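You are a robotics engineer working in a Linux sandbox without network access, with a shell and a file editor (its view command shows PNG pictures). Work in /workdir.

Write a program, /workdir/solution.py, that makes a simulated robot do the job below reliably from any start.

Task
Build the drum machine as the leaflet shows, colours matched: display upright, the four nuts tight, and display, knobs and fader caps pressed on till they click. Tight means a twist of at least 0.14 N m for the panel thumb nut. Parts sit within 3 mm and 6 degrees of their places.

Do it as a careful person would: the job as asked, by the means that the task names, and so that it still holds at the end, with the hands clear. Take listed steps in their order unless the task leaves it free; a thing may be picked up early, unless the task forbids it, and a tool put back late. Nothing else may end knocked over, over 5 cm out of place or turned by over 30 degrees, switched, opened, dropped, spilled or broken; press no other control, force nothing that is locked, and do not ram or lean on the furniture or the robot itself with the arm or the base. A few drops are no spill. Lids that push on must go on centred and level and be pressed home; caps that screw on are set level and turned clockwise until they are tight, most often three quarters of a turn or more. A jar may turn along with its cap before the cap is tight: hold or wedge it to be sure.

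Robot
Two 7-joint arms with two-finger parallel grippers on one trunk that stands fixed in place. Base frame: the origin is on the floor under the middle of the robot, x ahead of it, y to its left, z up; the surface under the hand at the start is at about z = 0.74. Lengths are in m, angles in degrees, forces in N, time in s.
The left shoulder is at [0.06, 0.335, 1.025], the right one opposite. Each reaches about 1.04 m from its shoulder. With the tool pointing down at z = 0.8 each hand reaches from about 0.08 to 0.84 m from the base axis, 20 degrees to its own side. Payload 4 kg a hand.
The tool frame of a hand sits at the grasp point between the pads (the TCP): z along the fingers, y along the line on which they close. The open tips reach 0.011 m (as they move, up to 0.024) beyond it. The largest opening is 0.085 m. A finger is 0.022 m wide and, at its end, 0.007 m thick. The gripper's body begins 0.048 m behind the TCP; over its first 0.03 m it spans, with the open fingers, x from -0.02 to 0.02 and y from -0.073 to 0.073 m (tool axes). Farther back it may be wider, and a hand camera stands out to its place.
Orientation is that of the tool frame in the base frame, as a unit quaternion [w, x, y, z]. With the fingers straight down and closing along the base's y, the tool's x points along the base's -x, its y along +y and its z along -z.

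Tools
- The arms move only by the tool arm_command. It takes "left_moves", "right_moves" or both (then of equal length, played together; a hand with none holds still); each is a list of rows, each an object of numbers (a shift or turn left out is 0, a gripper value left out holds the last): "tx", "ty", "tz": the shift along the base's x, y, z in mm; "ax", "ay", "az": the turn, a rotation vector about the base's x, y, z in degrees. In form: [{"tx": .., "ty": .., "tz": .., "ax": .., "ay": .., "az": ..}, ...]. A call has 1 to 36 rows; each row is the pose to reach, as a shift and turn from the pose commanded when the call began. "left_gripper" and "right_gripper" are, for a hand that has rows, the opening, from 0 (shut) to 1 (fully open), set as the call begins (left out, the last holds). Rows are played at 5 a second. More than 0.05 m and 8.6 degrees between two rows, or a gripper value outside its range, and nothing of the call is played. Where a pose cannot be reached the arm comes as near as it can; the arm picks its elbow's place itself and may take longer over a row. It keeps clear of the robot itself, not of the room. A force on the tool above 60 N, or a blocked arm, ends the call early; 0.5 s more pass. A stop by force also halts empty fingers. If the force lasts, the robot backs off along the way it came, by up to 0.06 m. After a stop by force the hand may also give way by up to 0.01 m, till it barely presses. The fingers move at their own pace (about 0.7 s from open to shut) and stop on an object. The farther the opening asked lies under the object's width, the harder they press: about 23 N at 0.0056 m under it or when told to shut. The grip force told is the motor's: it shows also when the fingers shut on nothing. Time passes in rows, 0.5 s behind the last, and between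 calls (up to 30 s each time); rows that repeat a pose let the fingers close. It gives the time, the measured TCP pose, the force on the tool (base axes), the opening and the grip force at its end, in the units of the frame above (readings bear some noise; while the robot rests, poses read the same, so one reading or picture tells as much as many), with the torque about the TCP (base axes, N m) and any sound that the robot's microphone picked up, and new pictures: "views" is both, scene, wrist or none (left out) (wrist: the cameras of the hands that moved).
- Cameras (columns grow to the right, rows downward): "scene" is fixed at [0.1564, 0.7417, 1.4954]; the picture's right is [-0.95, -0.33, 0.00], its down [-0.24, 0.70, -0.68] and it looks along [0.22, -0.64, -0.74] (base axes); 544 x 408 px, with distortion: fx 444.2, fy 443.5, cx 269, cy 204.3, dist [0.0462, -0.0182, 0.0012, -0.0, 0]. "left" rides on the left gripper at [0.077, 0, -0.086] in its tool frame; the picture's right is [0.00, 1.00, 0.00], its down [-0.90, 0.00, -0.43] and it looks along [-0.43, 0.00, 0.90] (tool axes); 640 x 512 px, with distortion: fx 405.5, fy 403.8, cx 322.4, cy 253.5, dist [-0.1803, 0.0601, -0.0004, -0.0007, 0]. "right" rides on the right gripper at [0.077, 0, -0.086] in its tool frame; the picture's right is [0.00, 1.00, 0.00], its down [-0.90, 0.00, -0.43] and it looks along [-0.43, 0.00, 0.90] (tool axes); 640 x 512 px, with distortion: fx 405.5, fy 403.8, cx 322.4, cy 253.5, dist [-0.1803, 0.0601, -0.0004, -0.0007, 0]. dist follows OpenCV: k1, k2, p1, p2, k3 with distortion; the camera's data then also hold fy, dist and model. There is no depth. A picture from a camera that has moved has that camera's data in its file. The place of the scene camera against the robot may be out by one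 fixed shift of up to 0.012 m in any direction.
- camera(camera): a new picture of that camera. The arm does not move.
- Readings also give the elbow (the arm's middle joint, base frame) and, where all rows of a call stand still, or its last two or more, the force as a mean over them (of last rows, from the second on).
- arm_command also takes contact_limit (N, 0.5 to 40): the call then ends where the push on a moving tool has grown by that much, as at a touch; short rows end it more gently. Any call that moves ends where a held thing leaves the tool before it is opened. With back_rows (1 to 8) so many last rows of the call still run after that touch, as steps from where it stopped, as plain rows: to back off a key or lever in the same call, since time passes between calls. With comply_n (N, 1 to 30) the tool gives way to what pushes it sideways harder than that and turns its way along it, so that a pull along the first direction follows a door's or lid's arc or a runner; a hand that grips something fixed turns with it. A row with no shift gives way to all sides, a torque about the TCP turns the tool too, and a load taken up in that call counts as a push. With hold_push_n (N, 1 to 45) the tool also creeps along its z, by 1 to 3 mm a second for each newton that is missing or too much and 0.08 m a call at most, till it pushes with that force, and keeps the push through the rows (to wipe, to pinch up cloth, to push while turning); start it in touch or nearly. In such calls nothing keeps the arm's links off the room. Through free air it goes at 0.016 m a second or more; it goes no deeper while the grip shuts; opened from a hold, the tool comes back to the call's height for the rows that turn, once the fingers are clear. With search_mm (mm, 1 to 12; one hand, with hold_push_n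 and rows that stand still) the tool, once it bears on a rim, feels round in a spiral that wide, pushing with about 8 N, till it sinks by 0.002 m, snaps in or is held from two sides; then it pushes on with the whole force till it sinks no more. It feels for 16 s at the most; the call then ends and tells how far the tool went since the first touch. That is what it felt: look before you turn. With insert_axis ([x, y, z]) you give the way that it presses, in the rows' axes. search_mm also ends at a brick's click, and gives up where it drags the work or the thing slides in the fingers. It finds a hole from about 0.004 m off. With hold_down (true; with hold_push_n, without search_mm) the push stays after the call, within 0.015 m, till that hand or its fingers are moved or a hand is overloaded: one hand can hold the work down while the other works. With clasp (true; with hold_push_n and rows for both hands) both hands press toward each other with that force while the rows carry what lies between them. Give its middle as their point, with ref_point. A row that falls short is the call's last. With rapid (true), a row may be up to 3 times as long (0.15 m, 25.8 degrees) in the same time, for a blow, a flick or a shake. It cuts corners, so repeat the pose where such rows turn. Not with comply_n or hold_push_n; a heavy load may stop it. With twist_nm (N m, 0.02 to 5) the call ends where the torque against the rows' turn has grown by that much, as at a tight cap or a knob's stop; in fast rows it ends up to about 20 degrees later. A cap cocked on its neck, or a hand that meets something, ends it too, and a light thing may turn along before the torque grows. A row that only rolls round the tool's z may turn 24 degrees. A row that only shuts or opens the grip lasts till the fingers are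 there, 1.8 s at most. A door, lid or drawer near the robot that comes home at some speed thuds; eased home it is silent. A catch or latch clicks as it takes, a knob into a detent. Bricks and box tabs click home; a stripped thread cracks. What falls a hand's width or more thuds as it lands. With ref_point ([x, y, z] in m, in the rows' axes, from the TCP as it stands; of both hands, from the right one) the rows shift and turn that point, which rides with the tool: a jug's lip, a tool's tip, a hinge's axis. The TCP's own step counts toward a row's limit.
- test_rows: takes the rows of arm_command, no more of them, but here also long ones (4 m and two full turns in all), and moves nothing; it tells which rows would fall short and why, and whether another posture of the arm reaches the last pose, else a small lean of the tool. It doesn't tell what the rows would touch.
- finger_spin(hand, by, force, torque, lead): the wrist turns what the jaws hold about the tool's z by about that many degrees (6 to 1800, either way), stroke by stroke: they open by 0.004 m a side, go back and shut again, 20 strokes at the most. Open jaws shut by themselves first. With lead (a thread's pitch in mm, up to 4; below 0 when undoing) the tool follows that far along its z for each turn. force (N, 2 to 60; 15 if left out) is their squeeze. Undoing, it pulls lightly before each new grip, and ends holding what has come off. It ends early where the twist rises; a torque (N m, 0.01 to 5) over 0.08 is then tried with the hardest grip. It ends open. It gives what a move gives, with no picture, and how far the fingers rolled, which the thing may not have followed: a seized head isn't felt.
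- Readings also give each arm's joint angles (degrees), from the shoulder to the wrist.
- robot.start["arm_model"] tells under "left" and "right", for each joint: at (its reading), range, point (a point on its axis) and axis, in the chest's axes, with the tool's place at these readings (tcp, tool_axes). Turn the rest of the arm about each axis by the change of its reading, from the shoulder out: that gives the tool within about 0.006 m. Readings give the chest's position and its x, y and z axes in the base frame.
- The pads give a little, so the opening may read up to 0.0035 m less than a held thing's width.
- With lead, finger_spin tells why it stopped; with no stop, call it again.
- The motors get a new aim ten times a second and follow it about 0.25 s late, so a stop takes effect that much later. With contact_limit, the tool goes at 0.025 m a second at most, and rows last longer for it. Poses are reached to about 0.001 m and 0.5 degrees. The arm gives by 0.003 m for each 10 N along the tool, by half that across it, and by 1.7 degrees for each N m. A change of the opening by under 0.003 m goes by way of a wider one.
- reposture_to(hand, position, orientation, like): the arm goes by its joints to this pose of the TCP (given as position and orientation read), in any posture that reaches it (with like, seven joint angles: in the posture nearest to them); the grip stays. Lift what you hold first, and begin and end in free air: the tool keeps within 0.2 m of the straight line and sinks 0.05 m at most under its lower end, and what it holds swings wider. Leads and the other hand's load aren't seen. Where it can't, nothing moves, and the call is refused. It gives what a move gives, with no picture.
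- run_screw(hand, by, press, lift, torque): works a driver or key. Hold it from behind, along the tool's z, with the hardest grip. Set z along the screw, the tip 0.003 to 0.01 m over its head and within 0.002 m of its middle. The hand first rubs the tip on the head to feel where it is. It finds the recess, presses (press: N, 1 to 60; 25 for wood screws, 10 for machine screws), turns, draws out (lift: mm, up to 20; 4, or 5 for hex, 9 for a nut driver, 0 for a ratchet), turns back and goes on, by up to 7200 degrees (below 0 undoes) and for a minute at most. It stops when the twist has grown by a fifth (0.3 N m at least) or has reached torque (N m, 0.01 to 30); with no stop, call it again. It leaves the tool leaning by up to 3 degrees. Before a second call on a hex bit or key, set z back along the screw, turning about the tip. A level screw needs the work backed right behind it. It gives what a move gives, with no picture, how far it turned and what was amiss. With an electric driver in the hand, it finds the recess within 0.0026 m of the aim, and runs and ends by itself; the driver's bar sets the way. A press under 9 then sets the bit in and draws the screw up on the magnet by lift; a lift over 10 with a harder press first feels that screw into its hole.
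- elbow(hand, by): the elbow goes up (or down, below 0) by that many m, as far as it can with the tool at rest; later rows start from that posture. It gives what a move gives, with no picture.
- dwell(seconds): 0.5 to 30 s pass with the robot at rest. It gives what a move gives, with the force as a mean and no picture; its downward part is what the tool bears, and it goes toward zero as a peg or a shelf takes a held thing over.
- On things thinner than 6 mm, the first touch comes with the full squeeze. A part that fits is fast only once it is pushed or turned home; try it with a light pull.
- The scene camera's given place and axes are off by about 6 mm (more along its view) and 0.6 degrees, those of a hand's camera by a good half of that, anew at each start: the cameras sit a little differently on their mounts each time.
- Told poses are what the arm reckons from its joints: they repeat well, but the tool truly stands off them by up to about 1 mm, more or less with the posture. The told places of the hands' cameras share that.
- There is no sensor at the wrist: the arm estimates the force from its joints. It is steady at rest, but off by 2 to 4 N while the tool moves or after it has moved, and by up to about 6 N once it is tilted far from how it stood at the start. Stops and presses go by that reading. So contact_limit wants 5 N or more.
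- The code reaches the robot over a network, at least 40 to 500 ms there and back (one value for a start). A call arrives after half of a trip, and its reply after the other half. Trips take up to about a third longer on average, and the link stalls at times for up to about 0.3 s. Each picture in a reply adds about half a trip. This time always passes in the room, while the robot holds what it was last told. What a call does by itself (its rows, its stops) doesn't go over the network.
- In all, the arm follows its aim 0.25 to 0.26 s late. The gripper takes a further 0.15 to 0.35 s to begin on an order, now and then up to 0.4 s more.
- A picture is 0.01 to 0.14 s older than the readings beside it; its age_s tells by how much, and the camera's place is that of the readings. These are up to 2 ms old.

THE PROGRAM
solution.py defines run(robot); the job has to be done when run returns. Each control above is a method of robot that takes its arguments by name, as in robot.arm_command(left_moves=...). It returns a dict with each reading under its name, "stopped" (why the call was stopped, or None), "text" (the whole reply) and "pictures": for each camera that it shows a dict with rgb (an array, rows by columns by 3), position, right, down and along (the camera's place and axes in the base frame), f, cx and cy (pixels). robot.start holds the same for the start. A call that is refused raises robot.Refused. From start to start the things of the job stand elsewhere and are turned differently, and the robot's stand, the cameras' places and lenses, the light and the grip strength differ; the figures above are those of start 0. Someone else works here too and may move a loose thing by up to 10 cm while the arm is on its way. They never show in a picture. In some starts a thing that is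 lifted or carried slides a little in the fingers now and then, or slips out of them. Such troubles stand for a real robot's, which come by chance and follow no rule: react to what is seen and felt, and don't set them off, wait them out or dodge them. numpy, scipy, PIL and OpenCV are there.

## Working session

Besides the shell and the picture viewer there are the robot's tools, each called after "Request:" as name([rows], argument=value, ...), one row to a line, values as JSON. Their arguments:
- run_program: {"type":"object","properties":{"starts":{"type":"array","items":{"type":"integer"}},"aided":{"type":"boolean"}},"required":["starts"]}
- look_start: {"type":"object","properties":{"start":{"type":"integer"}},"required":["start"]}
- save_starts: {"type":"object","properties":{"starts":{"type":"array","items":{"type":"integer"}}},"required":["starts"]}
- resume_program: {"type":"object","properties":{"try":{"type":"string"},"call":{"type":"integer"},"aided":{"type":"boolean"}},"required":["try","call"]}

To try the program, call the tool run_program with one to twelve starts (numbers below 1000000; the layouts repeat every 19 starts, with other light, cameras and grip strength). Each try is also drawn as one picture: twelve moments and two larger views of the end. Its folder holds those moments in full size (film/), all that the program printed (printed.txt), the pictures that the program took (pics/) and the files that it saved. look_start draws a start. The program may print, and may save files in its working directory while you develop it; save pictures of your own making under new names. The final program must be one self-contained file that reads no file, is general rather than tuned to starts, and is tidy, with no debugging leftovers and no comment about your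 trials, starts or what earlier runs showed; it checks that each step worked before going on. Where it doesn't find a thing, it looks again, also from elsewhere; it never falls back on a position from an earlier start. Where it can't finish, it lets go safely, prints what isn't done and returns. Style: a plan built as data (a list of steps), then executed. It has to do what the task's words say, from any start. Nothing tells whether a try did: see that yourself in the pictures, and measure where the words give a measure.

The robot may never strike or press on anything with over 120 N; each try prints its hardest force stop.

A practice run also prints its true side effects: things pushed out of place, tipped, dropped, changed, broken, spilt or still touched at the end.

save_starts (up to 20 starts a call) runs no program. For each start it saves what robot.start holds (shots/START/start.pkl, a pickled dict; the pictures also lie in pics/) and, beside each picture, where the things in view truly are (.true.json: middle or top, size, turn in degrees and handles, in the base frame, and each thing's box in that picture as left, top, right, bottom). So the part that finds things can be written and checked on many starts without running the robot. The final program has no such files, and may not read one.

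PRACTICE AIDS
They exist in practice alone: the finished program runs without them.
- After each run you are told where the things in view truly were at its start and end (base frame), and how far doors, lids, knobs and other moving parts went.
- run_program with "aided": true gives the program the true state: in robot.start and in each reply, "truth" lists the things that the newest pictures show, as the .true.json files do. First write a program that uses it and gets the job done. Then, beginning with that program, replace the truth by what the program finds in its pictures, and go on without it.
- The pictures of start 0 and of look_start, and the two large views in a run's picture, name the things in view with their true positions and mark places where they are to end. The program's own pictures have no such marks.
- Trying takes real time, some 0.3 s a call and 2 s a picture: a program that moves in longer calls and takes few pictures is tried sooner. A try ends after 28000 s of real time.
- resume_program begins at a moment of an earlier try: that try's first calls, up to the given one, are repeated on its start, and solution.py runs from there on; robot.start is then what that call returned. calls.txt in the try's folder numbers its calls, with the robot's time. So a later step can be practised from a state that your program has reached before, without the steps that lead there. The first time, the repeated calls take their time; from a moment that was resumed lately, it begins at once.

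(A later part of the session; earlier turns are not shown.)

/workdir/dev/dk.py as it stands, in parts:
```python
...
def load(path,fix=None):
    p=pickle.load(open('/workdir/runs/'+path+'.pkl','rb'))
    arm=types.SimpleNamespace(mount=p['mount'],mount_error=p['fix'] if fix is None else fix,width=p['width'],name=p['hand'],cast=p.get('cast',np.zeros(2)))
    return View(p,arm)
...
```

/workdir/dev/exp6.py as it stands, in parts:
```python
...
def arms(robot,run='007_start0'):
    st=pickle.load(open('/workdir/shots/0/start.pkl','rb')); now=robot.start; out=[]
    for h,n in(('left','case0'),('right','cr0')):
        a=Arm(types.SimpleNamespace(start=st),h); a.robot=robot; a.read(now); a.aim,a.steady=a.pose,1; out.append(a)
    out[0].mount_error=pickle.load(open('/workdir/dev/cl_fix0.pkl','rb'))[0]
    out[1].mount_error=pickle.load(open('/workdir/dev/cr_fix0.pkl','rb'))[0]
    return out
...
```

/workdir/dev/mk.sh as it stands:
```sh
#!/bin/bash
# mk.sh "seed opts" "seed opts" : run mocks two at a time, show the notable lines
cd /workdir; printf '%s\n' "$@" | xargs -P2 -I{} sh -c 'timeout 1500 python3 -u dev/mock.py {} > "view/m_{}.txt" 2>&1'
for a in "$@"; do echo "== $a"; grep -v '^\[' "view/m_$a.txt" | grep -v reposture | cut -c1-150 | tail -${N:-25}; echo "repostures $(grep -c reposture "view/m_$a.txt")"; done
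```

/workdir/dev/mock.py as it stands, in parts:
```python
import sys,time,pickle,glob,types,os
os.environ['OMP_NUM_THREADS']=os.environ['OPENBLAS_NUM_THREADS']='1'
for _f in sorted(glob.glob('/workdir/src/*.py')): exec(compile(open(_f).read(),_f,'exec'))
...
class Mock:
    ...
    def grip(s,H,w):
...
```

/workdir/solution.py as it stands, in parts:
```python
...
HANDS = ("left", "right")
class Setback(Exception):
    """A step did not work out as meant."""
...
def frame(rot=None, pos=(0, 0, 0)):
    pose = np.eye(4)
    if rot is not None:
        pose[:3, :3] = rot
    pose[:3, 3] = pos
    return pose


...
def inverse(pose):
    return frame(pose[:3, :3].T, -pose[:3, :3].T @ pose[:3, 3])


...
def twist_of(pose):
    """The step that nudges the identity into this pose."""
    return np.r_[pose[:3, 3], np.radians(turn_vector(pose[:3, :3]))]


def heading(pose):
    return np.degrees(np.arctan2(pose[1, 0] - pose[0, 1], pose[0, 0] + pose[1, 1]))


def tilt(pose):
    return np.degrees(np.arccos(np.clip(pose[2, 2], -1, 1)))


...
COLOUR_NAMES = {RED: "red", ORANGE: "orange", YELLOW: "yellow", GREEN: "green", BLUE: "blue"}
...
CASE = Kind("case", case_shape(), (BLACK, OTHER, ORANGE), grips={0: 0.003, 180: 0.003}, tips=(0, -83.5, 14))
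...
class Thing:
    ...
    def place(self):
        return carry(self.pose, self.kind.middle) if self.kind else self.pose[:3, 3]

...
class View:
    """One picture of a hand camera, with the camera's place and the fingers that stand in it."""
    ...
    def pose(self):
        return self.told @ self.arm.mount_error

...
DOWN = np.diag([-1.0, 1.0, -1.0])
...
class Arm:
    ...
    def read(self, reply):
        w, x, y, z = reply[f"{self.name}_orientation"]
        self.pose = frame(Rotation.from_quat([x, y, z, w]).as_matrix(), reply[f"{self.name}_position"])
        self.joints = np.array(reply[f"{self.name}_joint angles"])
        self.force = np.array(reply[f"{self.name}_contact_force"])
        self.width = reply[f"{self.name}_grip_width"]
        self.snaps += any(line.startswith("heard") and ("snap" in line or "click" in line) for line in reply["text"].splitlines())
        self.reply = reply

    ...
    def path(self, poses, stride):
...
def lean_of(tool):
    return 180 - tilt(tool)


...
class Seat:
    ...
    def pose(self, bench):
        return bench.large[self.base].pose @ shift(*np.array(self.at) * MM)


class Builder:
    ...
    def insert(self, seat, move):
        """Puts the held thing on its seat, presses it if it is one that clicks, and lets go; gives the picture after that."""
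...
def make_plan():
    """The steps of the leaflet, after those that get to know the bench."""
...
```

```bash
cd /workdir; ls runs/018_start1/pics | head -8; head -5 runs/018_start1/calls.txt | cut -c1-200; df -h /workdir | tail -1; du -sh runs
cat > dev/trace.py <<'E'


# ---- dev tracing
import pickle as _pickle, sys as _sys, time as _time, traceback as _tb
_now=[0.0,0]; _log=[None]
def note(*a): print(f'[{_now[0]:.0f} #{_now[1]}]',*a,file=_log[0],flush=True)
def ps(T): return f"{np.round(T[:3,3]*1000,1).tolist()} hd{heading(T):.1f} t{tilt(T):.1f}"
class Recorder:
    def __init__(s,robot,path='replies.pkl'):
        s._r,s.start,s.Refused=robot,robot.start,robot.Refused; s.f=open(path,'wb') if path else None
        if s.f: _pickle.dump(robot.start,s.f)
    def __getattr__(s,name):
        def call(**k):
            _now[1]+=1
            try: r=getattr(s._r,name)(**k)
            except s.Refused as e:
                note('REFUSED',name,str(e)[:200]); s.f and _pickle.dump(str(e),s.f); raise
            _now[0]=r['time']
            if s.f: _pickle.dump(dict(r,pictures={c:dict(p,rgb=None) for c,p in r['pictures'].items()}),s.f); s.f.flush()
            h=k.get('hand') or ('left' if 'left_moves' in k else 'right')
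            extra=[l[:150] for l in r['text'].split('\n') if l and not l.startswith(('left','right','chest','time','picture'))]
            opts={a:b for a,b in k.items() if a in('contact_limit','hold_push_n','search_mm')}
            if extra or name!='arm_command' or 'hold_push_n' in k: note('   ',name[:9],h,opts or '',np.round(np.array(r[h+'_position'])*1e3,1).tolist(),'F',r[h+'_contact_force'],'w',r[h+'_grip_width'],extra)
            return r
        return call
_track=track
def track(views,shape,pose,*a,**k):
    out=_track(views,shape,pose,*a,**k); who=_sys._getframe(1).f_code.co_name
    if who=='<listcomp>': who=_sys._getframe(2).f_code.co_name
    if who not in('judge','find_large','find_table','tune_camera'): note('   ',who,f's{out[1]:.2f}',ps(inverse(pose)@out[0]))
    return out
def _wrap(cls,name,say):
    f=getattr(cls,name)
    def g(*a,**k):
        r=f(*a,**k); t=say(r,*a); t and note(t); return r
    setattr(cls,name,g)
def _th(t): return 'none' if t is None else f"{COLOUR_NAMES.get(t.colour,'')} {t.kind.name if t.kind else 'patch'} {np.round(t.place*1e3).astype(int).tolist()} t{tilt(t.pose):.0f}"
_wrap(Sighting,'verdicts',lambda r,s:f"    seen {len(s.views)}v at {np.round(s.place*1e3).astype(int).tolist()}: "+' | '.join(f'{m:.2f} e{e:.2f} {_th(t)}' for m,e,t in r[:2]))
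_wrap(Planner,'next_move',lambda m,s,*a:f"  plan {_th(s.thing)}: "+('none' if m is None else f"{m.arm.name} {'seat' if m.seating else 'stage '+ps(m.goal)} cost{m.cost:.1f} w{m.grip.width:.3f}/{m.take.opening:.3f} lean{lean_of(s.thing.pose@m.grip.pose):.0f}"))
_wrap(Builder,'grasp',lambda r,s,m:f"    grasped w{m.arm.width}")
_wrap(Builder,'lower',lambda r,s,seat,m:f"    lowered {r} {ps(inverse(m.goal)@m.arm.pose@inverse(m.grip.pose))} F{m.arm.force.tolist()}")
_wrap(Rig,'lettering',lambda r,*a:f'  lettering {r}')
_wrap(Rig,'take_stock',lambda r,s:f"  case {ps(s.bench.large[CASE].pose)} stock {len(s.bench.parts)}: "+' '.join(f"{COLOUR_NAMES.get(p.colour,'k')[0]}{p.breadth*1e3:.0f}@{p.place[0]*1e3:.0f},{p.place[1]*1e3:.0f}" for p in s.bench.parts if not p.fitted))
_wrap(Rig,'tune_camera',lambda r,s,h:f"  cam {np.round(twist_of(s.arms[HANDS.index(h)].mount_error)*[1e3,1e3,1e3,57.3,57.3,57.3],1).tolist()}")
_perform,_run,_init=perform,run,Setback.__init__
def _setback(s,*a): _init(s,*a); note('!! SETBACK',*a)
Setback.__init__=_setback
def perform(b,step):
    if not step.title.startswith('secure') or 'nut' in step.title: note('STEP',step.title)
    return _perform(b,step)
def run(robot,path='replies.pkl',log='log.txt'):
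    _log[0]=open(log,'w') if log else _sys.stdout
    try: _run(Recorder(robot,path))
    finally: note('END cpu',round(_time.process_time())); print('time',_now[0])
E
cat > dev/build.sh <<'E'
#!/bin/bash
# usage: build.sh [extra dev files appended]   (no argument = the final program)
cd /workdir
cat src/*.py "$@" > solution.py
python3 -m py_compile solution.py
E
dev/build.sh dev/trace.py
python3 - <<'E'
import sys; sys.argv=['x']; 
exec(open('/workdir/dev/mock.py').read().split("if __name__")[0]); exec(open('/workdir/dev/trace.py').read())
_mp=make_plan; make_plan=lambda:_mp()[:9]
run(Mock(1),'/tmp/r.pkl',None)
E
```

```text
000_left.json
000_left.png
000_right.json
000_right.png
000_scene.json
000_scene.png
005_left.json
005_left.png
1 13.6 s reposture_to
2 23.0 s reposture_to
3 24.3 s arm_command
4 26.2 s reposture_to
5 27.5 s arm_command
/dev/vda        252G  2.4G   79G   3% /
905M	runs
[0 #0] STEP survey the bench
[47 #11] STEP calibrate the right camera
[70 #16]   cam [-1.1, 1.1, 0.8, 0.1, 0.0, 0.1]
[70 #16] STEP calibrate the left camera
[97 #22]   cam [0.7, 1.6, 0.7, -0.3, 0.2, 0.1]
[97 #22] STEP spot the small parts
[97 #22]   case [479.9, -3.5, 748.7] hd-87.7 t0.0 stock 18: k24@346,69 k19@345,-425 k17@337,-377 k16@304,-362 r37@298,377 r35@331,305 r21@279,-144 o36@246,362 o35@353,224 y39@244,200 y36@349,394 y21@293,-32 y21@353,-134 y20@313,-63 y20@365,-20 y18@280,157 g19@326,-111 b20@301,-327
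[97 #22] STEP bring the case within reach
[97 #22] STEP find the front of the case
[101 #23]   lettering True
[101 #23] STEP put the board in place
[109 #26]     measure s0.74 [0.1, 0.1, -0.1] hd-0.0 t0.0
[109 #26]   plan  board [500, 286, 776] t0: left seat cost0.4 w0.057/0.065 lean0
[113 #27]     sight_loose s0.78 [0.0, 0.0, 0.0] hd0.0 t0.0
[118 #29]     grasped w0.05700250358759401
[123 #31]     in_hand s0.75 [0.0, 0.0, 0.0] hd-0.0 t0.0
[123 #31]     in_hand s0.75 [0.0, 0.0, 3.0] hd-0.0 t0.0
[124 #32]     in_hand s0.75 [0.0, 0.0, 0.0] hd-0.0 t0.0
[124 #32]     in_hand s0.75 [0.0, 0.0, 3.0] hd-0.0 t0.0
[127 #33]     lowered True [-0.0, -0.0, 0.4] hd0.0 t0.0 F[0, 0, 0]
[139 #38]     measure s0.79 [0.0, 0.0, 0.2] hd0.0 t0.0
[139 #38] STEP put the rear red pad in place
[146 #40]     seen 2v at [331, 305, 758]: 1.64 e0.64 red pad [330, 305, 759] t0 | 1.01 e0.43 red pad [329, 305, 748] t176
[146 #40]   plan red pad [330, 305, 759] t0: left seat cost0.6 w0.026/0.034 lean0
[149 #41]     sight_loose s0.49 [0.0, -0.0, 0.0] hd0.0 t0.0
[154 #43]     grasped w0.025945996974522795
[159 #45]     in_hand s0.64 [0.0, 0.0, 0.1] hd-0.0 t0.4
[159 #45]     in_hand s0.64 [0.0, 0.0, 3.1] hd-0.0 t0.4
[159 #45]     sight_deck s0.76 [-0.0, 0.0, -0.1] hd-0.0 t0.0
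[162 #46]     lowered True [-0.0, -0.0, 0.7] hd0.0 t0.0 F[0, 0, 0]
[165 #48]     check s0.52 [0.1, -0.0, 0.9] hd-0.1 t0.0
The drum machine is built.
[170 #49] END cpu 18
time 170.19999999999925
```

Request:
run_program(starts=[0,3,8,10])

```text
start 0: the program ran to its end; ended at 1806 s after 351 calls; force stops 0; side effects: none; picture: runs/020_start0/film.png
truly, at the start (base frame, m): drum machine case middle [0.53, 0.04, 0.769], turned -90.0 degrees; drum circuit board middle [0.55, 0.33, 0.776], turned -90.0 degrees; red drum pad middle [0.305, 0.448, 0.757], turned 159.0 degrees; orange drum pad middle [0.427, 0.221, 0.759], turned -16.0 degrees; yellow drum pad middle [0.431, 0.428, 0.759], turned 123.0 degrees; red drum pad middle [0.396, 0.153, 0.759], turned -38.0 degrees; orange drum pad middle [0.358, 0.288, 0.759], turned 57.0 degrees; yellow drum pad middle [0.303, 0.034, 0.756], turned -179.0 degrees; drum machine panel middle [0.547, -0.25, 0.777], turned -90.0 degrees; tempo display middle [0.322, 0.084, 0.758], turned -174.0 degrees; panel thumb nut middle [0.41, 0.053, 0.755], turned -147.0 degrees; panel thumb nut middle [0.657, 0.084, 0.749], turned -89.0 degrees; panel thumb nut middle [0.416, -0.091, 0.755], turned -123.0 degrees; panel thumb nut middle [0.281, -0.159, 0.746], turned 68.0 degrees; red encoder knob middle [0.343, -0.055, 0.758], turned 15.0 degrees; yellow encoder knob middle [0.395, -0.158, 0.758], turned 6.0 degrees
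truly, at the end (base frame, m): drum machine case middle [0.53, 0.04, 0.769], turned -90.0 degrees; drum circuit board middle [0.531, 0.041, 0.776], turned -90.0 degrees; red drum pad middle [0.48, 0.112, 0.774], turned -180.0 degrees; orange drum pad middle [0.524, 0.068, 0.774], turned 0.0 degrees; yellow drum pad middle [0.525, 0.025, 0.774], turned 90.0 degrees; red drum pad middle [0.524, 0.113, 0.774], turned 0.0 degrees; orange drum pad middle [0.481, 0.069, 0.774], turned 0.0 degrees; yellow drum pad middle [0.481, 0.024, 0.774], turned -90.0 degrees; drum machine panel middle [0.53, 0.041, 0.791], turned -90.0 degrees; panel thumb nut middle [0.458, -0.072, 0.784], turned -52.0 degrees; panel thumb nut middle [0.601, 0.152, 0.784], turned -124.0 degrees; panel thumb nut middle [0.457, 0.152, 0.784], turned 92.0 degrees; red encoder knob middle [0.576, 0.115, 0.788], turned 33.0 degrees; yellow encoder knob middle [0.396, -0.158, 0.758], turned 6.0 degrees; green encoder knob middle [0.291, -0.074, 0.749], turned -78.0 degrees; blue encoder knob middle [0.362, -0.096, 0.758], turned -17.0 degrees
put the rear red pad in place: the pad is not in its place
put the rear yellow pad in place: the pad has slipped in the fingers
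secure the front right nut: the nut does not get tight
secure the rear right nut: the nut does not get tight
secure the red knob: the arm fell short
secure the red knob: the arm fell short
secure the red knob: the arm fell short
secure the red knob: the arm fell short
secure the red knob: the arm fell short
secure the red knob: the arm fell short
Not done: secure the red knob; put the yellow knob in place; secure the yellow knob; put the green knob in place; secure the green knob; put the blue knob in place; secure the blue knob; put the left fader cap in place; secure the left fader cap; put the middle fader cap in place; secure the middle fader cap; put the right fader cap in place; secure the right fader cap
time 1806.0

start 3: the program ran to its end; ended at 795 s after 211 calls; force stops 0; side effects: none; picture: runs/020_start3/film.png
truly, at the start (base frame, m): drum machine case middle [0.62, 0.004, 0.769], turned -95.0 degrees; drum circuit board middle [0.6, 0.28, 0.776], turned -90.0 degrees; red drum pad middle [0.419, 0.4, 0.759], turned -143.0 degrees; orange drum pad middle [0.345, 0.221, 0.755], turned 16.0 degrees; yellow drum pad middle [0.416, 0.128, 0.759], turned -7.0 degrees; red drum pad middle [0.395, -0.05, 0.759], turned -9.0 degrees; orange drum pad middle [0.437, 0.345, 0.759], turned -27.0 degrees; yellow drum pad middle [0.381, 0.299, 0.759], turned 5.0 degrees; drum machine panel middle [0.597, -0.3, 0.777], turned -90.0 degrees; tempo display middle [0.341, 0.108, 0.751], turned -79.0 degrees; panel thumb nut middle [0.343, 0.167, 0.746], turned 70.0 degrees; panel thumb nut middle [0.33, -0.084, 0.746], turned 32.0 degrees; panel thumb nut middle [0.339, 0.067, 0.746], turned 157.0 degrees; panel thumb nut middle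 [0.456, -0.055, 0.755], turned -75.0 degrees; red encoder knob middle [0.493, -0.146, 0.758], turned -170.0 degrees; yellow encoder knob middle [0.474, 0.048, 0.758], turned 116.0 degrees
truly, at the end (base frame, m): drum machine case middle [0.62, 0.004, 0.769], turned -95.0 degrees; drum circuit board middle [0.621, 0.005, 0.776], turned -95.0 degrees; red drum pad middle [0.577, 0.081, 0.774], turned 176.0 degrees; orange drum pad middle [0.573, 0.037, 0.774], turned -5.0 degrees; yellow drum pad middle [0.613, -0.011, 0.774], turned -5.0 degrees; red drum pad middle [0.62, 0.077, 0.774], turned -5.0 degrees; orange drum pad middle [0.617, 0.033, 0.774], turned -95.0 degrees; yellow drum pad middle [0.569, -0.007, 0.774], turned -5.0 degrees; drum machine panel middle [0.62, 0.005, 0.791], turned -95.0 degrees; tempo display middle [0.661, -0.068, 0.772], turned -95.0 degrees; panel thumb nut middle [0.701, 0.11, 0.784], turned 66.0 degrees; panel thumb nut middle [0.339, 0.067, 0.746], turned 157.0 degrees; panel thumb nut middle [0.456, -0.055, 0.755], turned -75.0 degrees; yellow encoder knob middle [0.474, 0.048, 0.758], turned 116.0 degrees; green encoder knob middle [0.398, -0.254, 0.758], turned -109.0 degrees; blue encoder knob middle [0.412, 0.006, 0.758], turned -154.0 degrees
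put the front yellow pad in place: the pad has slipped in the fingers
put the front left nut in place: there is no room for the fingers
put the front left nut in place: there is no room for the fingers
put the front left nut in place: there is no room for the fingers
put the front left nut in place: there is no room for the fingers
put the front left nut in place: there is no room for the fingers
put the front left nut in place: there is no room for the fingers
Not done: put the front left nut in place; secure the front left nut; put the front right nut in place; secure the front right nut; put the rear right nut in place; secure the rear right nut; put the red knob in place; secure the red knob; put the yellow knob in place; secure the yellow knob; put the green knob in place; secure the green knob; put the blue knob in place; secure the blue knob; put the left fader cap in place; secure the left fader cap; put the middle fader cap in place; secure the middle fader cap; put the right fader cap in place; secure the right fader cap
time 795.0

start 8: the program ran to its end; ended at 558 s after 145 calls; force stops 0; side effects: none; picture: runs/020_start8/film.png
truly, at the start (base frame, m): drum machine case middle [0.591, 0.126, 0.769], turned 88.0 degrees; drum circuit board middle [0.6, 0.43, 0.776], turned -90.0 degrees; red drum pad middle [0.357, 0.317, 0.757], turned 101.0 degrees; orange drum pad middle [0.336, 0.466, 0.75], turned -173.0 degrees; yellow drum pad middle [0.359, 0.396, 0.758], turned -91.0 degrees; red drum pad middle [0.372, 0.239, 0.759], turned 141.0 degrees; orange drum pad middle [0.439, 0.524, 0.759], turned 110.0 degrees; yellow drum pad middle [0.388, 0.172, 0.759], turned -10.0 degrees; drum machine panel middle [0.597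, -0.15, 0.777], turned -90.0 degrees; tempo display middle [0.452, 0.145, 0.758], turned 72.0 degrees; panel thumb nut middle [0.489, 0.422, 0.755], turned -32.0 degrees; panel thumb nut middle [0.407, 0.391, 0.755], turned 20.0 degrees; panel thumb nut middle [0.4, 0.087, 0.755], turned -149.0 degrees; panel thumb nut middle [0.334, -0.101, 0.746], turned -65.0 degrees; red encoder knob middle [0.439, 0.016, 0.758], turned 150.0 degrees; yellow encoder knob middle [0.403, -0.264, 0.758], turned 97.0 degrees
truly, at the end (base frame, m): drum machine case middle [0.591, 0.126, 0.769], turned 88.0 degrees; drum circuit board middle [0.59, 0.126, 0.776], turned 88.0 degrees; yellow drum pad middle [0.597, 0.141, 0.774], turned -1.0 degrees; tempo display middle [0.452, 0.145, 0.758], turned 72.0 degrees; panel thumb nut middle [0.413, 0.192, 0.755], turned -7.0 degrees; panel thumb nut middle [0.4, 0.087, 0.755], turned -149.0 degrees; panel thumb nut middle [0.334, -0.101, 0.746], turned -65.0 degrees; yellow encoder knob middle [0.403, -0.264, 0.758], turned 97.0 degrees; blue encoder knob middle [0.346, 0.034, 0.749], turned 87.0 degrees; fader cap middle [0.407, -0.208, 0.756], turned 144.0 degrees; fader cap middle [0.328, 0.154, 0.747], turned -170.0 degrees
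put the board in place: stopped in row 19 (left hand): the held thing left the tool; the commanded pose is now the measured one
put the front red pad in place: stopped in row 12 (right hand): the held thing left the tool; the commanded pose is now the measured one
put the front yellow pad in place: there is no room for the fingers
put the front yellow pad in place: there is no room for the fingers
put the front yellow pad in place: there is no room for the fingers
put the front yellow pad in place: there is no room for the fingers
put the front yellow pad in place: there is no room for the fingers
put the front yellow pad in place: there is no room for the fingers
Not done: put the front yellow pad in place; put the display in place; secure the display; put the panel in place; secure the panel; put the rear left nut in place; secure the rear left nut; put the front left nut in place; secure the front left nut; put the front right nut in place; secure the front right nut; put the rear right nut in place; secure the rear right nut; put the red knob in place; secure the red knob; put the yellow knob in place; secure the yellow knob; put the green knob in place; secure the green knob; put the blue knob in place; secure the blue knob; put the left fader cap in place; secure the left fader cap; put the middle fader cap in place; secure the middle fader cap; put the right fader cap in place; secure the right fader cap
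time 557.4

start 10: the program ran to its end; ended at 1977 s after 426 calls; force stops 0; side effects: none; picture: runs/020_start10/film.png
truly, at the start (base frame, m): drum machine case middle [0.68, -0.01, 0.769], turned -90.0 degrees; drum circuit board middle [0.7, 0.28, 0.776], turned -90.0 degrees; red drum pad middle [0.522, 0.179, 0.759], turned 115.0 degrees; orange drum pad middle [0.533, 0.115, 0.759], turned 111.0 degrees; yellow drum pad middle [0.451, 0.343, 0.756], turned -164.0 degrees; red drum pad middle [0.578, 0.356, 0.759], turned -4.0 degrees; orange drum pad middle [0.475, 0.275, 0.759], turned 92.0 degrees; yellow drum pad middle [0.479, 0.07, 0.759], turned -96.0 degrees; drum machine panel middle [0.697, -0.3, 0.777], turned -90.0 degrees; tempo display middle [0.453, 0.177, 0.754], turned 168.0 degrees; panel thumb nut middle [0.793, 0.059, 0.755], turned -114.0 degrees; panel thumb nut middle [0.803, 0.014, 0.749], turned -112.0 degrees; panel thumb nut middle [0.444, -0.229, 0.746], turned 175.0 degrees; panel thumb nut middle [0.47, 0.02, 0.755], turned -115.0 degrees; red encoder knob middle [0.472, -0.352, 0.758], turned 59.0 degrees; yellow encoder knob middle [0.521, -0.15, 0.758], turned 50.0 degrees
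truly, at the end (base frame, m): drum machine case middle [0.625, -0.006, 0.769], turned -89.0 degrees; drum circuit board middle [0.624, -0.007, 0.776], turned -89.0 degrees; red drum pad middle [0.572, 0.064, 0.774], turned 91.0 degrees; orange drum pad middle [0.617, 0.021, 0.774], turned 92.0 degrees; yellow drum pad middle [0.575, -0.024, 0.774], turned -179.0 degrees; red drum pad middle [0.617, 0.065, 0.774], turned 1.0 degrees; orange drum pad middle [0.573, 0.02, 0.774], turned 91.0 degrees; yellow drum pad middle [0.619, -0.023, 0.774], turned -89.0 degrees; drum machine panel middle [0.625, -0.006, 0.791], turned -89.0 degrees; tempo display middle [0.672, -0.075, 0.772], turned -89.0 degrees; panel thumb nut middle [0.694, 0.108, 0.784], turned -153.0 degrees; panel thumb nut middle [0.7, -0.116, 0.784], turned 71.0 degrees; panel thumb nut middle [0.556, -0.12, 0.784], turned 151.0 degrees; panel thumb nut middle [0.55, 0.104, 0.784], turned -137.0 degrees; red encoder knob middle [0.668, 0.068, 0.788], turned 133.0 degrees; yellow encoder knob middle [0.669, 0.034, 0.788], turned 87.0 degrees
bring the case within reach: the case is still too far away
put the board in place: the board is not in its place
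The drum machine is built.
time 1976.5
```

```bash
cd /workdir; cut -c1-230 runs/020_start0/log.txt | sed -n '1,75p'
```

```text
[0 #0] STEP survey the bench
[47 #11] STEP calibrate the right camera
[73 #16]   cam [-0.9, 1.4, 0.8, -0.1, -0.0, 0.3]
[73 #16] STEP calibrate the left camera
[101 #22]   cam [1.9, -2.4, 1.1, -0.4, 0.2, 0.0]
[101 #22] STEP spot the small parts
[101 #22]   case [532.6, 40.8, 748.7] hd-90.4 t0.0 stock 19: k19@328,88 k16@368,-353 k15@321,-13 k15@430,-175 r38@305,448 r34@397,153 r21@316,79 r20@344,-54 o34@359,288 o33@428,221 y38@306,35 y33@431,427 y22@279,-158 y18@396,-157 
[101 #22] STEP bring the case within reach
[101 #22] STEP find the front of the case
[108 #23]   lettering True
[108 #23] STEP put the board in place
[118 #26]     measure s0.80 [1.0, -1.7, 0.3] hd0.4 t0.0
[118 #26]   plan  board [551, 330, 776] t0: left seat cost0.2 w0.057/0.065 lean0
[123 #27]     sight_loose s0.80 [-0.3, 0.2, -0.3] hd0.0 t0.0
[128 #29]     grasped w0.0569
[133 #31]     in_hand s0.65 [-0.0, -1.7, -0.4] hd0.1 t0.2
[133 #31]     in_hand s0.65 [-0.0, -1.7, 2.6] hd0.1 t0.2
[135 #32]     in_hand s0.63 [-0.0, -1.7, -0.4] hd0.1 t0.2
[135 #32]     in_hand s0.63 [-0.0, -1.7, 2.6] hd0.1 t0.2
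[137 #33]     arm_comma left {'contact_limit': 9} [527.1, 45.5, 812.7] F [-1.5, 1.5, 1.0] w 0.0569 ["stopped in row 4 (left hand): the force on the tool changed by as much as was asked; the commanded pose now lies on the row's lin
[138 #34]     arm_comma left {'contact_limit': 9} [527.0, 45.4, 812.6] F [-0.8, 1.3, 0.9] w 0.0569 ["stopped in row 3 (left hand): the force on the tool changed by as much as was asked; the commanded pose now lies on the row's lin
[144 #35]     arm_comma left {'hold_push_n': 10, 'search_mm': 3} [525.0, 46.0, 784.1] F [0.3, 1.6, 0.3] w 0.0569 ['the left tool went since the first touch: [-0.0023, 0.0004, -0.0283]', 'stopped in row 8 (left hand): it sank and b
[144 #35]     lowered True [0.6, 0.5, 0.4] hd0.1 t2.3 F[0.3, 1.6, 0.3]
[158 #40]     measure s0.79 [0.6, 0.5, 0.7] hd0.0 t0.0
[158 #40] STEP put the rear red pad in place
[167 #42]     seen 2v at [397, 153, 758]: 1.75 e0.74 red pad [397, 153, 760] t0 | 0.94 e0.34 red pad [397, 153, 759] t25
[167 #42]   plan red pad [397, 153, 760] t0: left seat cost0.1 w0.026/0.034 lean0
[171 #43]     sight_loose s0.72 [0.1, -0.2, -0.0] hd0.1 t0.0
[176 #45]     grasped w0.0259
[180 #47]     in_hand s0.67 [0.1, 2.3, -1.1] hd-0.0 t0.7
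[180 #47]     in_hand s0.40 [0.1, -0.2, 1.4] hd-0.0 t1.8
[180 #47]     sight_deck s0.72 [0.1, 0.1, -0.1] hd0.0 t0.0
[184 #48]     arm_comma left {'contact_limit': 9} [527.9, 111.1, 803.1] F [-0.9, 1.4, 1.6] w 0.0259 ["stopped in row 10 (left hand): the force on the tool changed by as much as was asked; the commanded pose now lies on the row's l
[185 #49]     arm_comma left {'contact_limit': 9} [528.1, 111.0, 803.1] F [0.5, 2.5, 0.7] w 0.0259 ["stopped in row 3 (left hand): the force on the tool changed by as much as was asked; the commanded pose now lies on the row's lin
[194 #50]     arm_comma left {'hold_push_n': 10, 'search_mm': 3} [523.8, 114.0, 795.4] F [0.6, -0.5, 0.4] w 0.0259 ['the left tool went since the first touch: [-0.0045, 0.0029, -0.0077]', 'stopped in row 8 (left hand): it sank and
[194 #50]     lowered True [2.3, 1.7, 0.4] hd0.0 t0.9 F[0.6, -0.5, 0.4]
[197 #52]     check s0.59 [0.7, 2.3, -1.5] hd0.2 t0.0
[207 #54]     seen 2v at [525, 111, 774]: 1.79 e0.80 red pad [524, 113, 774] t0 | 1.27 e0.47 red pad [524, 113, 775] t13
[207 #54] !! SETBACK the pad is not in its place
[207 #54]   plan red pad [524, 113, 774] t0: left seat cost0.0 w0.026/0.034 lean0
[211 #55]     sight_loose s0.85 [0.0, -0.0, -0.0] hd-0.2 t0.0
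[216 #57]     grasped w0.0259
[220 #59]     in_hand s0.63 [-2.3, 0.1, -1.2] hd0.0 t0.4
[220 #59]     in_hand s0.40 [0.4, 0.1, 1.2] hd-0.0 t2.1
[220 #59]     sight_deck s0.73 [-1.5, -1.4, 0.4] hd0.0 t0.0
[223 #60]     arm_comma left {'contact_limit': 9} [527.4, 112.5, 803.0] F [-0.9, 1.7, 1.8] w 0.0259 ["stopped in row 10 (left hand): the force on the tool changed by as much as was asked; the commanded pose now lies on the row's l
[224 #61]     arm_comma left {'contact_limit': 9} [527.2, 112.4, 802.9] F [-1.8, 1.6, 2.1] w 0.0259 ["stopped in row 2 (left hand): the force on the tool changed by as much as was asked; the commanded pose now lies on the row's li
[232 #62]     arm_comma left {'hold_push_n': 10, 'search_mm': 3} [523.8, 111.3, 795.1] F [-1.0, 0.8, 2.1] w 0.0259 ['the left tool went since the first touch: [-0.0035, -0.0013, -0.0078]', 'stopped in row 8 (left hand): it sank an
[232 #62]     lowered True [-0.3, -1.3, -0.3] hd-0.5 t0.3 F[-1.0, 0.8, 2.1]
[235 #64]     check s0.62 [-1.8, -0.0, -3.5] hd-0.7 t0.0
[245 #66]     seen 2v at [524, 113, 774]: 1.69 e0.76 red pad [524, 111, 774] t0 | 1.22 e0.46 red pad [524, 111, 775] t13
[245 #66] STEP put the rear orange pad in place
[253 #68]     seen 2v at [428, 221, 758]: 1.73 e0.72 orange pad [428, 221, 760] t0 | 1.07 e0.45 orange pad [428, 220, 753] t157
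[253 #68]   plan orange pad [428, 221, 760] t0: left seat cost0.1 w0.026/0.034 lean0
[257 #69]     sight_loose s0.75 [0.3, -0.0, -0.0] hd-0.1 t0.0
[262 #71]     grasped w0.0259
[266 #73]     in_hand s0.67 [0.9, -0.1, -1.5] hd0.0 t0.2
[266 #73]     in_hand s0.67 [0.9, -0.1, 1.5] hd0.0 t0.2
[266 #73]     sight_deck s0.79 [1.5, -0.1, -0.3] hd-0.1 t0.0
[269 #74]     arm_comma left {'contact_limit': 9} [524.8, 67.1, 801.9] F [-0.2, 0.3, 1.9] w 0.0259 ["stopped in row 10 (left hand): the force on the tool changed by as much as was asked; the commanded pose now lies on the row's li
[271 #75]     arm_comma left {'contact_limit': 9} [524.5, 67.2, 801.8] F [0.1, 0.5, 2.1] w 0.0259 ["stopped in row 2 (left hand): the force on the tool changed by as much as was asked; the commanded pose now lies on the row's line
[277 #76]     arm_comma left {'hold_push_n': 10, 'search_mm': 3} [525.1, 67.9, 795.4] F [-1.0, 1.0, 1.6] w 0.0259 ['the left tool went since the first touch: [0.0005, 0.001, -0.0062]', 'stopped in row 8 (left hand): it sank and be
[277 #76]     lowered True [0.7, -0.9, 0.3] hd-0.2 t0.3 F[-1.0, 1.0, 1.6]
[280 #78]     check s0.57 [-0.5, -0.2, 0.1] hd-0.2 t0.0
[280 #78] STEP put the rear yellow pad in place
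[289 #80]     seen 2v at [431, 427, 758]: 1.61 e0.61 yellow pad [431, 428, 760] t0 | 0.92 e0.34 yellow pad [432, 426, 756] t140
[289 #80]   plan yellow pad [431, 428, 760] t0: left seat cost0.3 w0.026/0.034 lean0
[296 #81]     sight_loose s0.67 [0.1, -0.3, -0.0] hd-0.1 t0.0
[300 #83]     grasped w0.0259
[306 #85]     in_hand s0.48 [0.1, -1.1, -0.9] hd-0.0 t8.3
[306 #85]     in_hand s0.38 [0.1, -1.5, 1.8] hd0.0 t2.2
[306 #85] !! SETBACK the pad has slipped in the fingers
[323 #92]     seen 2v at [432, 428, 760]: 1.65 e0.65 yellow pad [432, 428, 760] t0 | 0.93 e0.35 yellow pad [433, 427, 754] t146
[323 #92]   plan yellow pad [432, 428, 760] t0: left seat cost0.2 w0.026/0.034 lean0
[329 #93]     sight_loose s0.67 [-0.2, -0.3, -0.0] hd-0.2 t0.0
```

```bash
cd /workdir; grep -n "" runs/020_start0/log.txt | awk -F: '$1>150' | grep -v "in_hand\|sight_loose\|grasped\|sight_deck" | cut -d: -f2- | sed 's/arm_comma//; s/fingers rolled/fr/' | cut -c1-210 | head -75
```

```text
[622 #188]     lowered True [-0.1, -0.4, 11.6] hd0.4 t0.5 F[0.8, 0.9, 1.2]
[638 #193]     measure s0.84 [-0.5, -0.2, 0.7] hd-0.0 t0.2
[638 #193] STEP put the rear left nut in place
[656 #196]     seen 2v at [417, -91, 758]: 1.88 e0.72 yellow nut [417, -91, 755] t2 | 1.88 e0.72 yellow nut [417, -91, 755] t2
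[656 #196]   plan yellow nut [417, -91, 755] t0: left seat cost0.0 w0.019/0.027 lean0
[672 #202]      left {'contact_limit': 9} [605.3, 153.8, 814.4] F [1.0, 0.9, 0.7] w 0.0187 ["stopped in row 9 (left hand): the force on the tool changed by as much as was asked; the commanded pose now lies on t
[691 #204]      left {'hold_push_n': 10, 'search_mm': 3} [602.0, 154.3, 808.8] F [0.3, -0.9, 7.1] w 0.0184 ['the left tool went since the first touch: [-0.0023, 0.001, -0.0002]']
[691 #204]     lowered True [0.8, 1.7, 2.7] hd-0.5 t2.7 F[0.3, -0.9, 7.1]
[695 #206]     check s0.31 [-0.4, 0.8, -2.7] hd-1.0 t0.0
[701 #208]     seen 2v at [603, 153, 785]: 1.70 e0.76 yellow nut [602, 153, 789] t3 | 1.66 e0.73 yellow nut [602, 153, 789] t2
[701 #208] STEP secure the rear left nut
[774 #212]     finger_sp left  [600.5, 153.3, 805.4] F [0.6, -0.1, 0.7] w 0.0302 ['fr: 890.0', 'strokes: 6']
[833 #213]     finger_sp left  [601.1, 152.8, 803.7] F [-0.4, 1.4, 2.1] w 0.0284 ['fr: 720.0', 'strokes: 5']
[899 #214]     finger_sp left  [600.8, 153.3, 802.5] F [-1.1, 0.0, -1.1] w 0.0284 ['fr: 593.0', 'strokes: 6', 'stopped: the twist at the wrist rose to the torque asked for']
[902 #216] STEP put the front left nut in place
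[912 #218]     seen 2v at [395, -157, 758]: 1.99 e0.79 yellow knob [396, -158, 758] t0 | 1.64 e0.85 yellow knob [396, -158, 757] t180
[920 #220]     seen 2v at [279, -158, 749]: 1.89 e0.73 yellow nut [281, -159, 746] t3 | 1.87 e0.73 yellow nut [281, -159, 746] t2
[920 #220]   plan yellow nut [281, -159, 746] t0: left seat cost0.1 w0.019/0.027 lean0
[937 #226]      left {'contact_limit': 9} [458.1, 152.6, 815.2] F [-0.2, 0.3, -0.6] w 0.0202 ["stopped in row 9 (left hand): the force on the tool changed by as much as was asked; the commanded pose now lies on
[938 #227]      left {'contact_limit': 9} [456.8, 152.6, 808.8] F [0.3, 1.8, 0.1] w 0.0202 ["stopped in row 3 (left hand): the force on the tool changed by as much as was asked; the commanded pose now lies on t
[938 #227]     lowered True [-1.2, 0.8, 3.5] hd0.0 t0.3 F[0.3, 1.8, 0.1]
[942 #229]     check s0.78 [-0.1, 1.3, 1.3] hd1.2 t0.0
[942 #229] STEP secure the front left nut
[1013 #233]     finger_sp left  [456.4, 152.3, 805.5] F [-0.9, -0.6, 0.2] w 0.0295 ['fr: 900.0', 'strokes: 6']
[1085 #234]     finger_sp left  [456.9, 152.0, 803.0] F [0.7, -0.5, -0.3] w 0.031 ['fr: 900.0', 'strokes: 6']
[1136 #235]     finger_sp left  [456.2, 152.8, 802.5] F [-0.6, 0.1, -0.7] w 0.0302 ['fr: 412.0', 'strokes: 5', 'stopped: the twist at the wrist rose to the torque asked for']
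[1140 #237] STEP put the front right nut in place
[1149 #239]     seen 2v at [660, 84, 749]: 1.85 e0.68 yellow nut [658, 83, 748] t91 | 1.25 e0.32 yellow nut [659, 84, 749] t80
[1149 #239]   plan yellow nut [658, 83, 748] t91: left stage [389.6, -2.0, 758.9] hd90.0 t90.0 cost0.2 w0.019/0.028 lean1
[1175 #249]     seen 2v at [396, -2, 759]: 1.81 e0.67 yellow nut [396, -4, 758] t91 | 0.95 e0.32 yellow nut [397, -3, 756] t92
[1175 #249]   plan yellow nut [396, -4, 758] t91: left stage [396.0, -2.0, 751.0] hd150.0 t0.0 cost0.8 w0.019/0.028 lean46
[1194 #255]     reposture left  [386.9, -17.4, 910.2] F [0.2, -1.8, -1.5] w 0.0184 []
[1208 #261]     seen 2v at [396, -2, 757]: 1.91 e0.75 yellow nut [398, -3, 755] t2 | 1.85 e0.69 yellow nut [398, -3, 755] t3
[1208 #261]   plan yellow nut [398, -3, 755] t0: left seat cost0.0 w0.019/0.027 lean0
[1225 #267]      left {'contact_limit': 9} [461.3, -74.0, 813.8] F [-1.9, -0.1, -0.3] w 0.0194 ["stopped in row 10 (left hand): the force on the tool changed by as much as was asked; the commanded pose now lies
[1226 #268]     lowered True [-0.0, -1.1, 1.7] hd0.3 t0.4 F[-1.7, 0.3, -2.4]
[1230 #270]     check s0.81 [-1.7, 1.0, 0.6] hd2.0 t0.0
[1230 #270] STEP secure the front right nut
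[1300 #274]     finger_sp left  [457.7, -72.0, 805.7] F [-0.8, 0.4, -0.9] w 0.0295 ['fr: 880.0', 'strokes: 6']
[1373 #275]     finger_sp left  [457.7, -71.8, 803.1] F [-0.4, -0.3, -0.7] w 0.0284 ['fr: 900.0', 'strokes: 6']
[1376 #277] !! SETBACK the nut does not get tight
[1437 #281]     finger_sp left  [457.9, -72.3, 808.3] F [-0.7, 0.6, 0.2] w 0.031 ['fr: 443.0', 'strokes: 5', 'stopped: the twist at the wrist rose to the torque asked for']
[1440 #283] STEP put the rear right nut in place
[1448 #285]     seen 2v at [410, 51, 758]: 1.84 e0.67 yellow nut [411, 53, 755] t3 | 1.81 e0.64 yellow nut [411, 53, 755] t2
[1448 #285]   plan yellow nut [411, 53, 755] t0: left seat cost0.1 w0.019/0.027 lean0
[1469 #292]      left {'hold_push_n': 10, 'search_mm': 3} [602.9, -71.2, 808.7] F [0.9, -0.2, -0.3] w 0.0184 ['the left tool went since the first touch: [-0.0044, 0.0006, -0.0061]', 'stopped in row 8 (left hand
[1469 #292]     lowered True [-0.1, -0.0, 3.1] hd0.1 t0.4 F[0.9, -0.2, -0.3]
[1472 #294]     check s0.74 [-1.2, -0.1, 2.5] hd-0.2 t0.0
[1472 #294] STEP secure the rear right nut
[1543 #298]     finger_sp left  [602.1, -71.3, 805.7] F [-0.7, -0.1, 0.3] w 0.0302 ['fr: 900.0', 'strokes: 6']
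[1602 #299]     finger_sp left  [601.7, -71.1, 802.9] F [-1.4, 0.4, 0.2] w 0.0299 ['fr: 730.0', 'strokes: 5']
[1606 #301] !! SETBACK the nut does not get tight
[1668 #305]     finger_sp left  [602.1, -71.0, 808.8] F [-0.1, -0.1, -1.6] w 0.0288 ['fr: 525.0', 'strokes: 5', 'stopped: the twist at the wrist rose to the torque asked for']
[1671 #307] STEP put the red knob in place
[1680 #309]     seen 2v at [344, -54, 758]: 1.96 e0.78 red knob [344, -55, 758] t0 | 1.65 e0.84 red knob [344, -55, 757] t180
[1680 #309]   plan red knob [344, -55, 758] t0: left seat cost0.0 w0.018/0.026 lean0
[1697 #315]      left {'contact_limit': 9} [577.8, 115.0, 817.0] F [-0.1, 0.9, -0.7] w 0.0173 ["stopped in row 11 (left hand): the force on the tool changed by as much as was asked; the commanded pose now lies 
[1699 #316]     lowered True [1.9, 0.1, 2.1] hd-0.1 t0.5 F[-4.0, -0.6, 3.5]
[1701 #317]      left {'hold_push_n': 13} [577.3, 115.3, 806.4] F [-5.8, 0.2, 12.9] w 0.0173 []
[1718 #318]      left {'hold_push_n': 13, 'search_mm': 2} [577.4, 115.1, 806.0] F [-6.0, 2.7, 8.4] w 0.0173 ['the left tool went since the first touch: [0.0002, -0.0001, -0.0002]']
[1722 #320]     check s0.64 [0.8, -0.3, 1.3] hd5.4 t0.0
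[1736 #324]      left {'hold_push_n': 22} [575.9, 114.7, 820.4] F [-9.0, 2.9, 22.5] w 0.0 ['heard: snap']
[1737 #325] !! SETBACK the arm fell short
[1748 #329]      left {'hold_push_n': 22} [576.1, 114.2, 820.3] F [-7.2, 2.2, 21.2] w 0.0 []
[1750 #330] !! SETBACK the arm fell short
[1761 #334]      left {'hold_push_n': 22} [576.0, 114.3, 820.5] F [-7.8, 4.5, 22.4] w 0.0 []
[1762 #335] !! SETBACK the arm fell short
[1774 #339]      left {'hold_push_n': 22} [576.5, 114.5, 820.3] F [-8.6, 3.1, 22.2] w 0.0 []
[1775 #340] !! SETBACK the arm fell short
[1787 #344]      left {'hold_push_n': 22} [576.6, 114.5, 820.3] F [-8.8, 3.4, 22.8] w 0.0 []
[1788 #345] !! SETBACK the arm fell short
[1799 #349]      left {'hold_push_n': 22} [576.9, 114.3, 820.4] F [-8.7, 4.7, 21.7] w 0.0 []
[1800 #350] !! SETBACK the arm fell short
[1806 #351] END cpu 35
```

```bash
cd /workdir; ls -l --time-style=full-iso runs/020_start0/solution.py runs/020_start*/log.txt runs/020_start0/film.png | cut -c30-; ls runs/020_start0/pics | sed -n '7,12p'
cat > dev/replay.py <<'E'
"""replay helpers: R=replies('020_start0'); R[n] = reply of call n (0 = start), with pictures"""
import sys,glob,pickle,types,os
os.environ['OMP_NUM_THREADS']=os.environ['OPENBLAS_NUM_THREADS']='1'
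sys.path.insert(0,'/workdir/dev')
from dk import *
class replies:
    def __init__(s,run):
        s.run=run; s.all=[]; f=open(f'/workdir/runs/{run}/replies.pkl','rb')
        while True:
            try: s.all.append(pickle.load(f))
            except EOFError: break
    def __getitem__(s,n):
        r=s.all[n]
        if n and not isinstance(r,str):
            r=dict(r,pictures={c:dict(p,rgb=cv2.imread(f'/workdir/runs/{s.run}/pics/{n:03}_{c}.png')[:,:,::-1].copy()) for c,p in r['pictures'].items()})
        return r
class Stop(BaseException): pass
class Player:
    """feeds the recorded replies to the program; raises Stop before call `until`"""
    class Refused(Exception): pass
    def __init__(s,run,until): s.R=replies(run); s.start=s.R[0]; s.n=0; s.until=until; s.sent={}
    def __getattr__(s,name):
        def call(**k):
            if s.n+1>=s.until: raise Stop
            s.n+=1; s.sent[s.n]=(name,k); r=s.R[s.n]
            if isinstance(r,str): raise s.Refused(r)
            return r
        return call
def state(run,until):
    """the program of that run, replayed: gives its namespace, builder and player"""
    src=open(f'/workdir/runs/{run}/solution.py').read().split('# ---- dev tracing')[0]
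    m=types.ModuleType('sol'); sys.modules['sol']=m; exec(compile(src,'sol','exec'),m.__dict__)
    p=Player(run,until); b=m.Builder(p)
    try:
        for st in m.make_plan():
            if not m.perform(b,st): break
    except Stop: pass
    return m,b,p
def viewat(R,n,arm):
    r=R[n]; a=types.SimpleNamespace(mount=arm.mount,mount_error=arm.mount_error,cast=arm.cast,name=arm.name,width=r[arm.name+'_grip_width']); return View(r['pictures'][arm.name],a)
def toolat(R,n,h):
    r=R.all[n]; w,x,y,z=r[h+'_orientation']; return frame(Rotation.from_quat([x,y,z,w]).as_matrix(),r[h+'_position'])
E
cat > /tmp/t1.py <<'E'
import sys; sys.path.insert(0,'/workdir/dev')
from replay import *
m,b,p=state('020_start0',31); R=p.R; L=b.rig.arms[0]
print('old',np.round(twist_of(pickle.load(open('/workdir/dev/cl_fix0.pkl','rb'))[0])*[1e3,1e3,1e3,57.3,57.3,57.3],2), np.round(twist_of(pickle.load(open('/workdir/dev/cr_fix0.pkl','rb'))[0])*[1e3,1e3,1e3,57.3,57.3,57.3],2))
mv=b.carried; print('board',ps(mv.thing.pose)); print('want',ps(mv.thing.pose@mv.grip.pose@frame(DOWN)))
for n in range(27,36): print(n,ps(toolat(R,n,'left')@frame(DOWN)),R.all[n]['time'],[q['age_s'] for q in R.all[n]['pictures'].values()])
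for n in (27,31,32):
    v=viewat(R,n,L); print(n,'tool by cam',ps(inverse(toolat(R,n,'left'))@v.tool))
E
python3 /tmp/t1.py
```

```text
486 1970-01-01 00:00:00.000000000 +0000 runs/020_start0/film.png
812 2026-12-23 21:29:46.247196338 +0000 runs/020_start0/log.txt
395 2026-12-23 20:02:56.915932507 +0000 runs/020_start0/solution.py
789 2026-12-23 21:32:37.651203568 +0000 runs/020_start10/log.txt
693 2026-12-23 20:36:31.752168069 +0000 runs/020_start3/log.txt
123 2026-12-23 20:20:22.527902686 +0000 runs/020_start8/log.txt
004_left.json
004_left.png
006_left.json
006_left.png
007_left.json
007_left.png[ WARN:0@1.089] global loadsave.cpp:275 findDecoder imread_('/workdir/runs/020_start0/pics/003_left.png'): can't open/read file: check file path/integrity
Traceback (most recent call last):
  File "/tmp/t1.py", line 3, in <module>
    m,b,p=state('020_start0',31); R=p.R; L=b.rig.arms[0]
          ~~~~~^^^^^^^^^^^^^^^^^
  File "/workdir/dev/replay.py", line 36, in state
    if not m.perform(b,st): break
           ~~~~~~~~~^^^^^^
  File "sol", line 1992, in perform
  File "sol", line 1638, in survey
  File "sol", line 1313, in survey
  File "sol", line 1278, in look_from
  File "sol", line 1256, in travel
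  File "sol", line 1174, in go
  File "sol", line 1054, in call
  File "/workdir/dev/replay.py", line 25, in call
    s.n+=1; s.sent[s.n]=(name,k); r=s.R[s.n]
                                    ~~~^^^^^
  File "/workdir/dev/replay.py", line 15, in __getitem__
    r=dict(r,pictures={c:dict(p,rgb=cv2.imread(f'/workdir/runs/{s.run}/pics/{n:03}_{c}.png')[:,:,::-1].copy()) for c,p in r['pictures'].items()})
                                    ~~~~~~~~~~~~~~~~~~~~~~~~~~~~~~~~~~~~~~~~~~~~~~~~~~~~~~~~^^^^^^^^^^
TypeError: 'NoneType' object is not subscriptable
```

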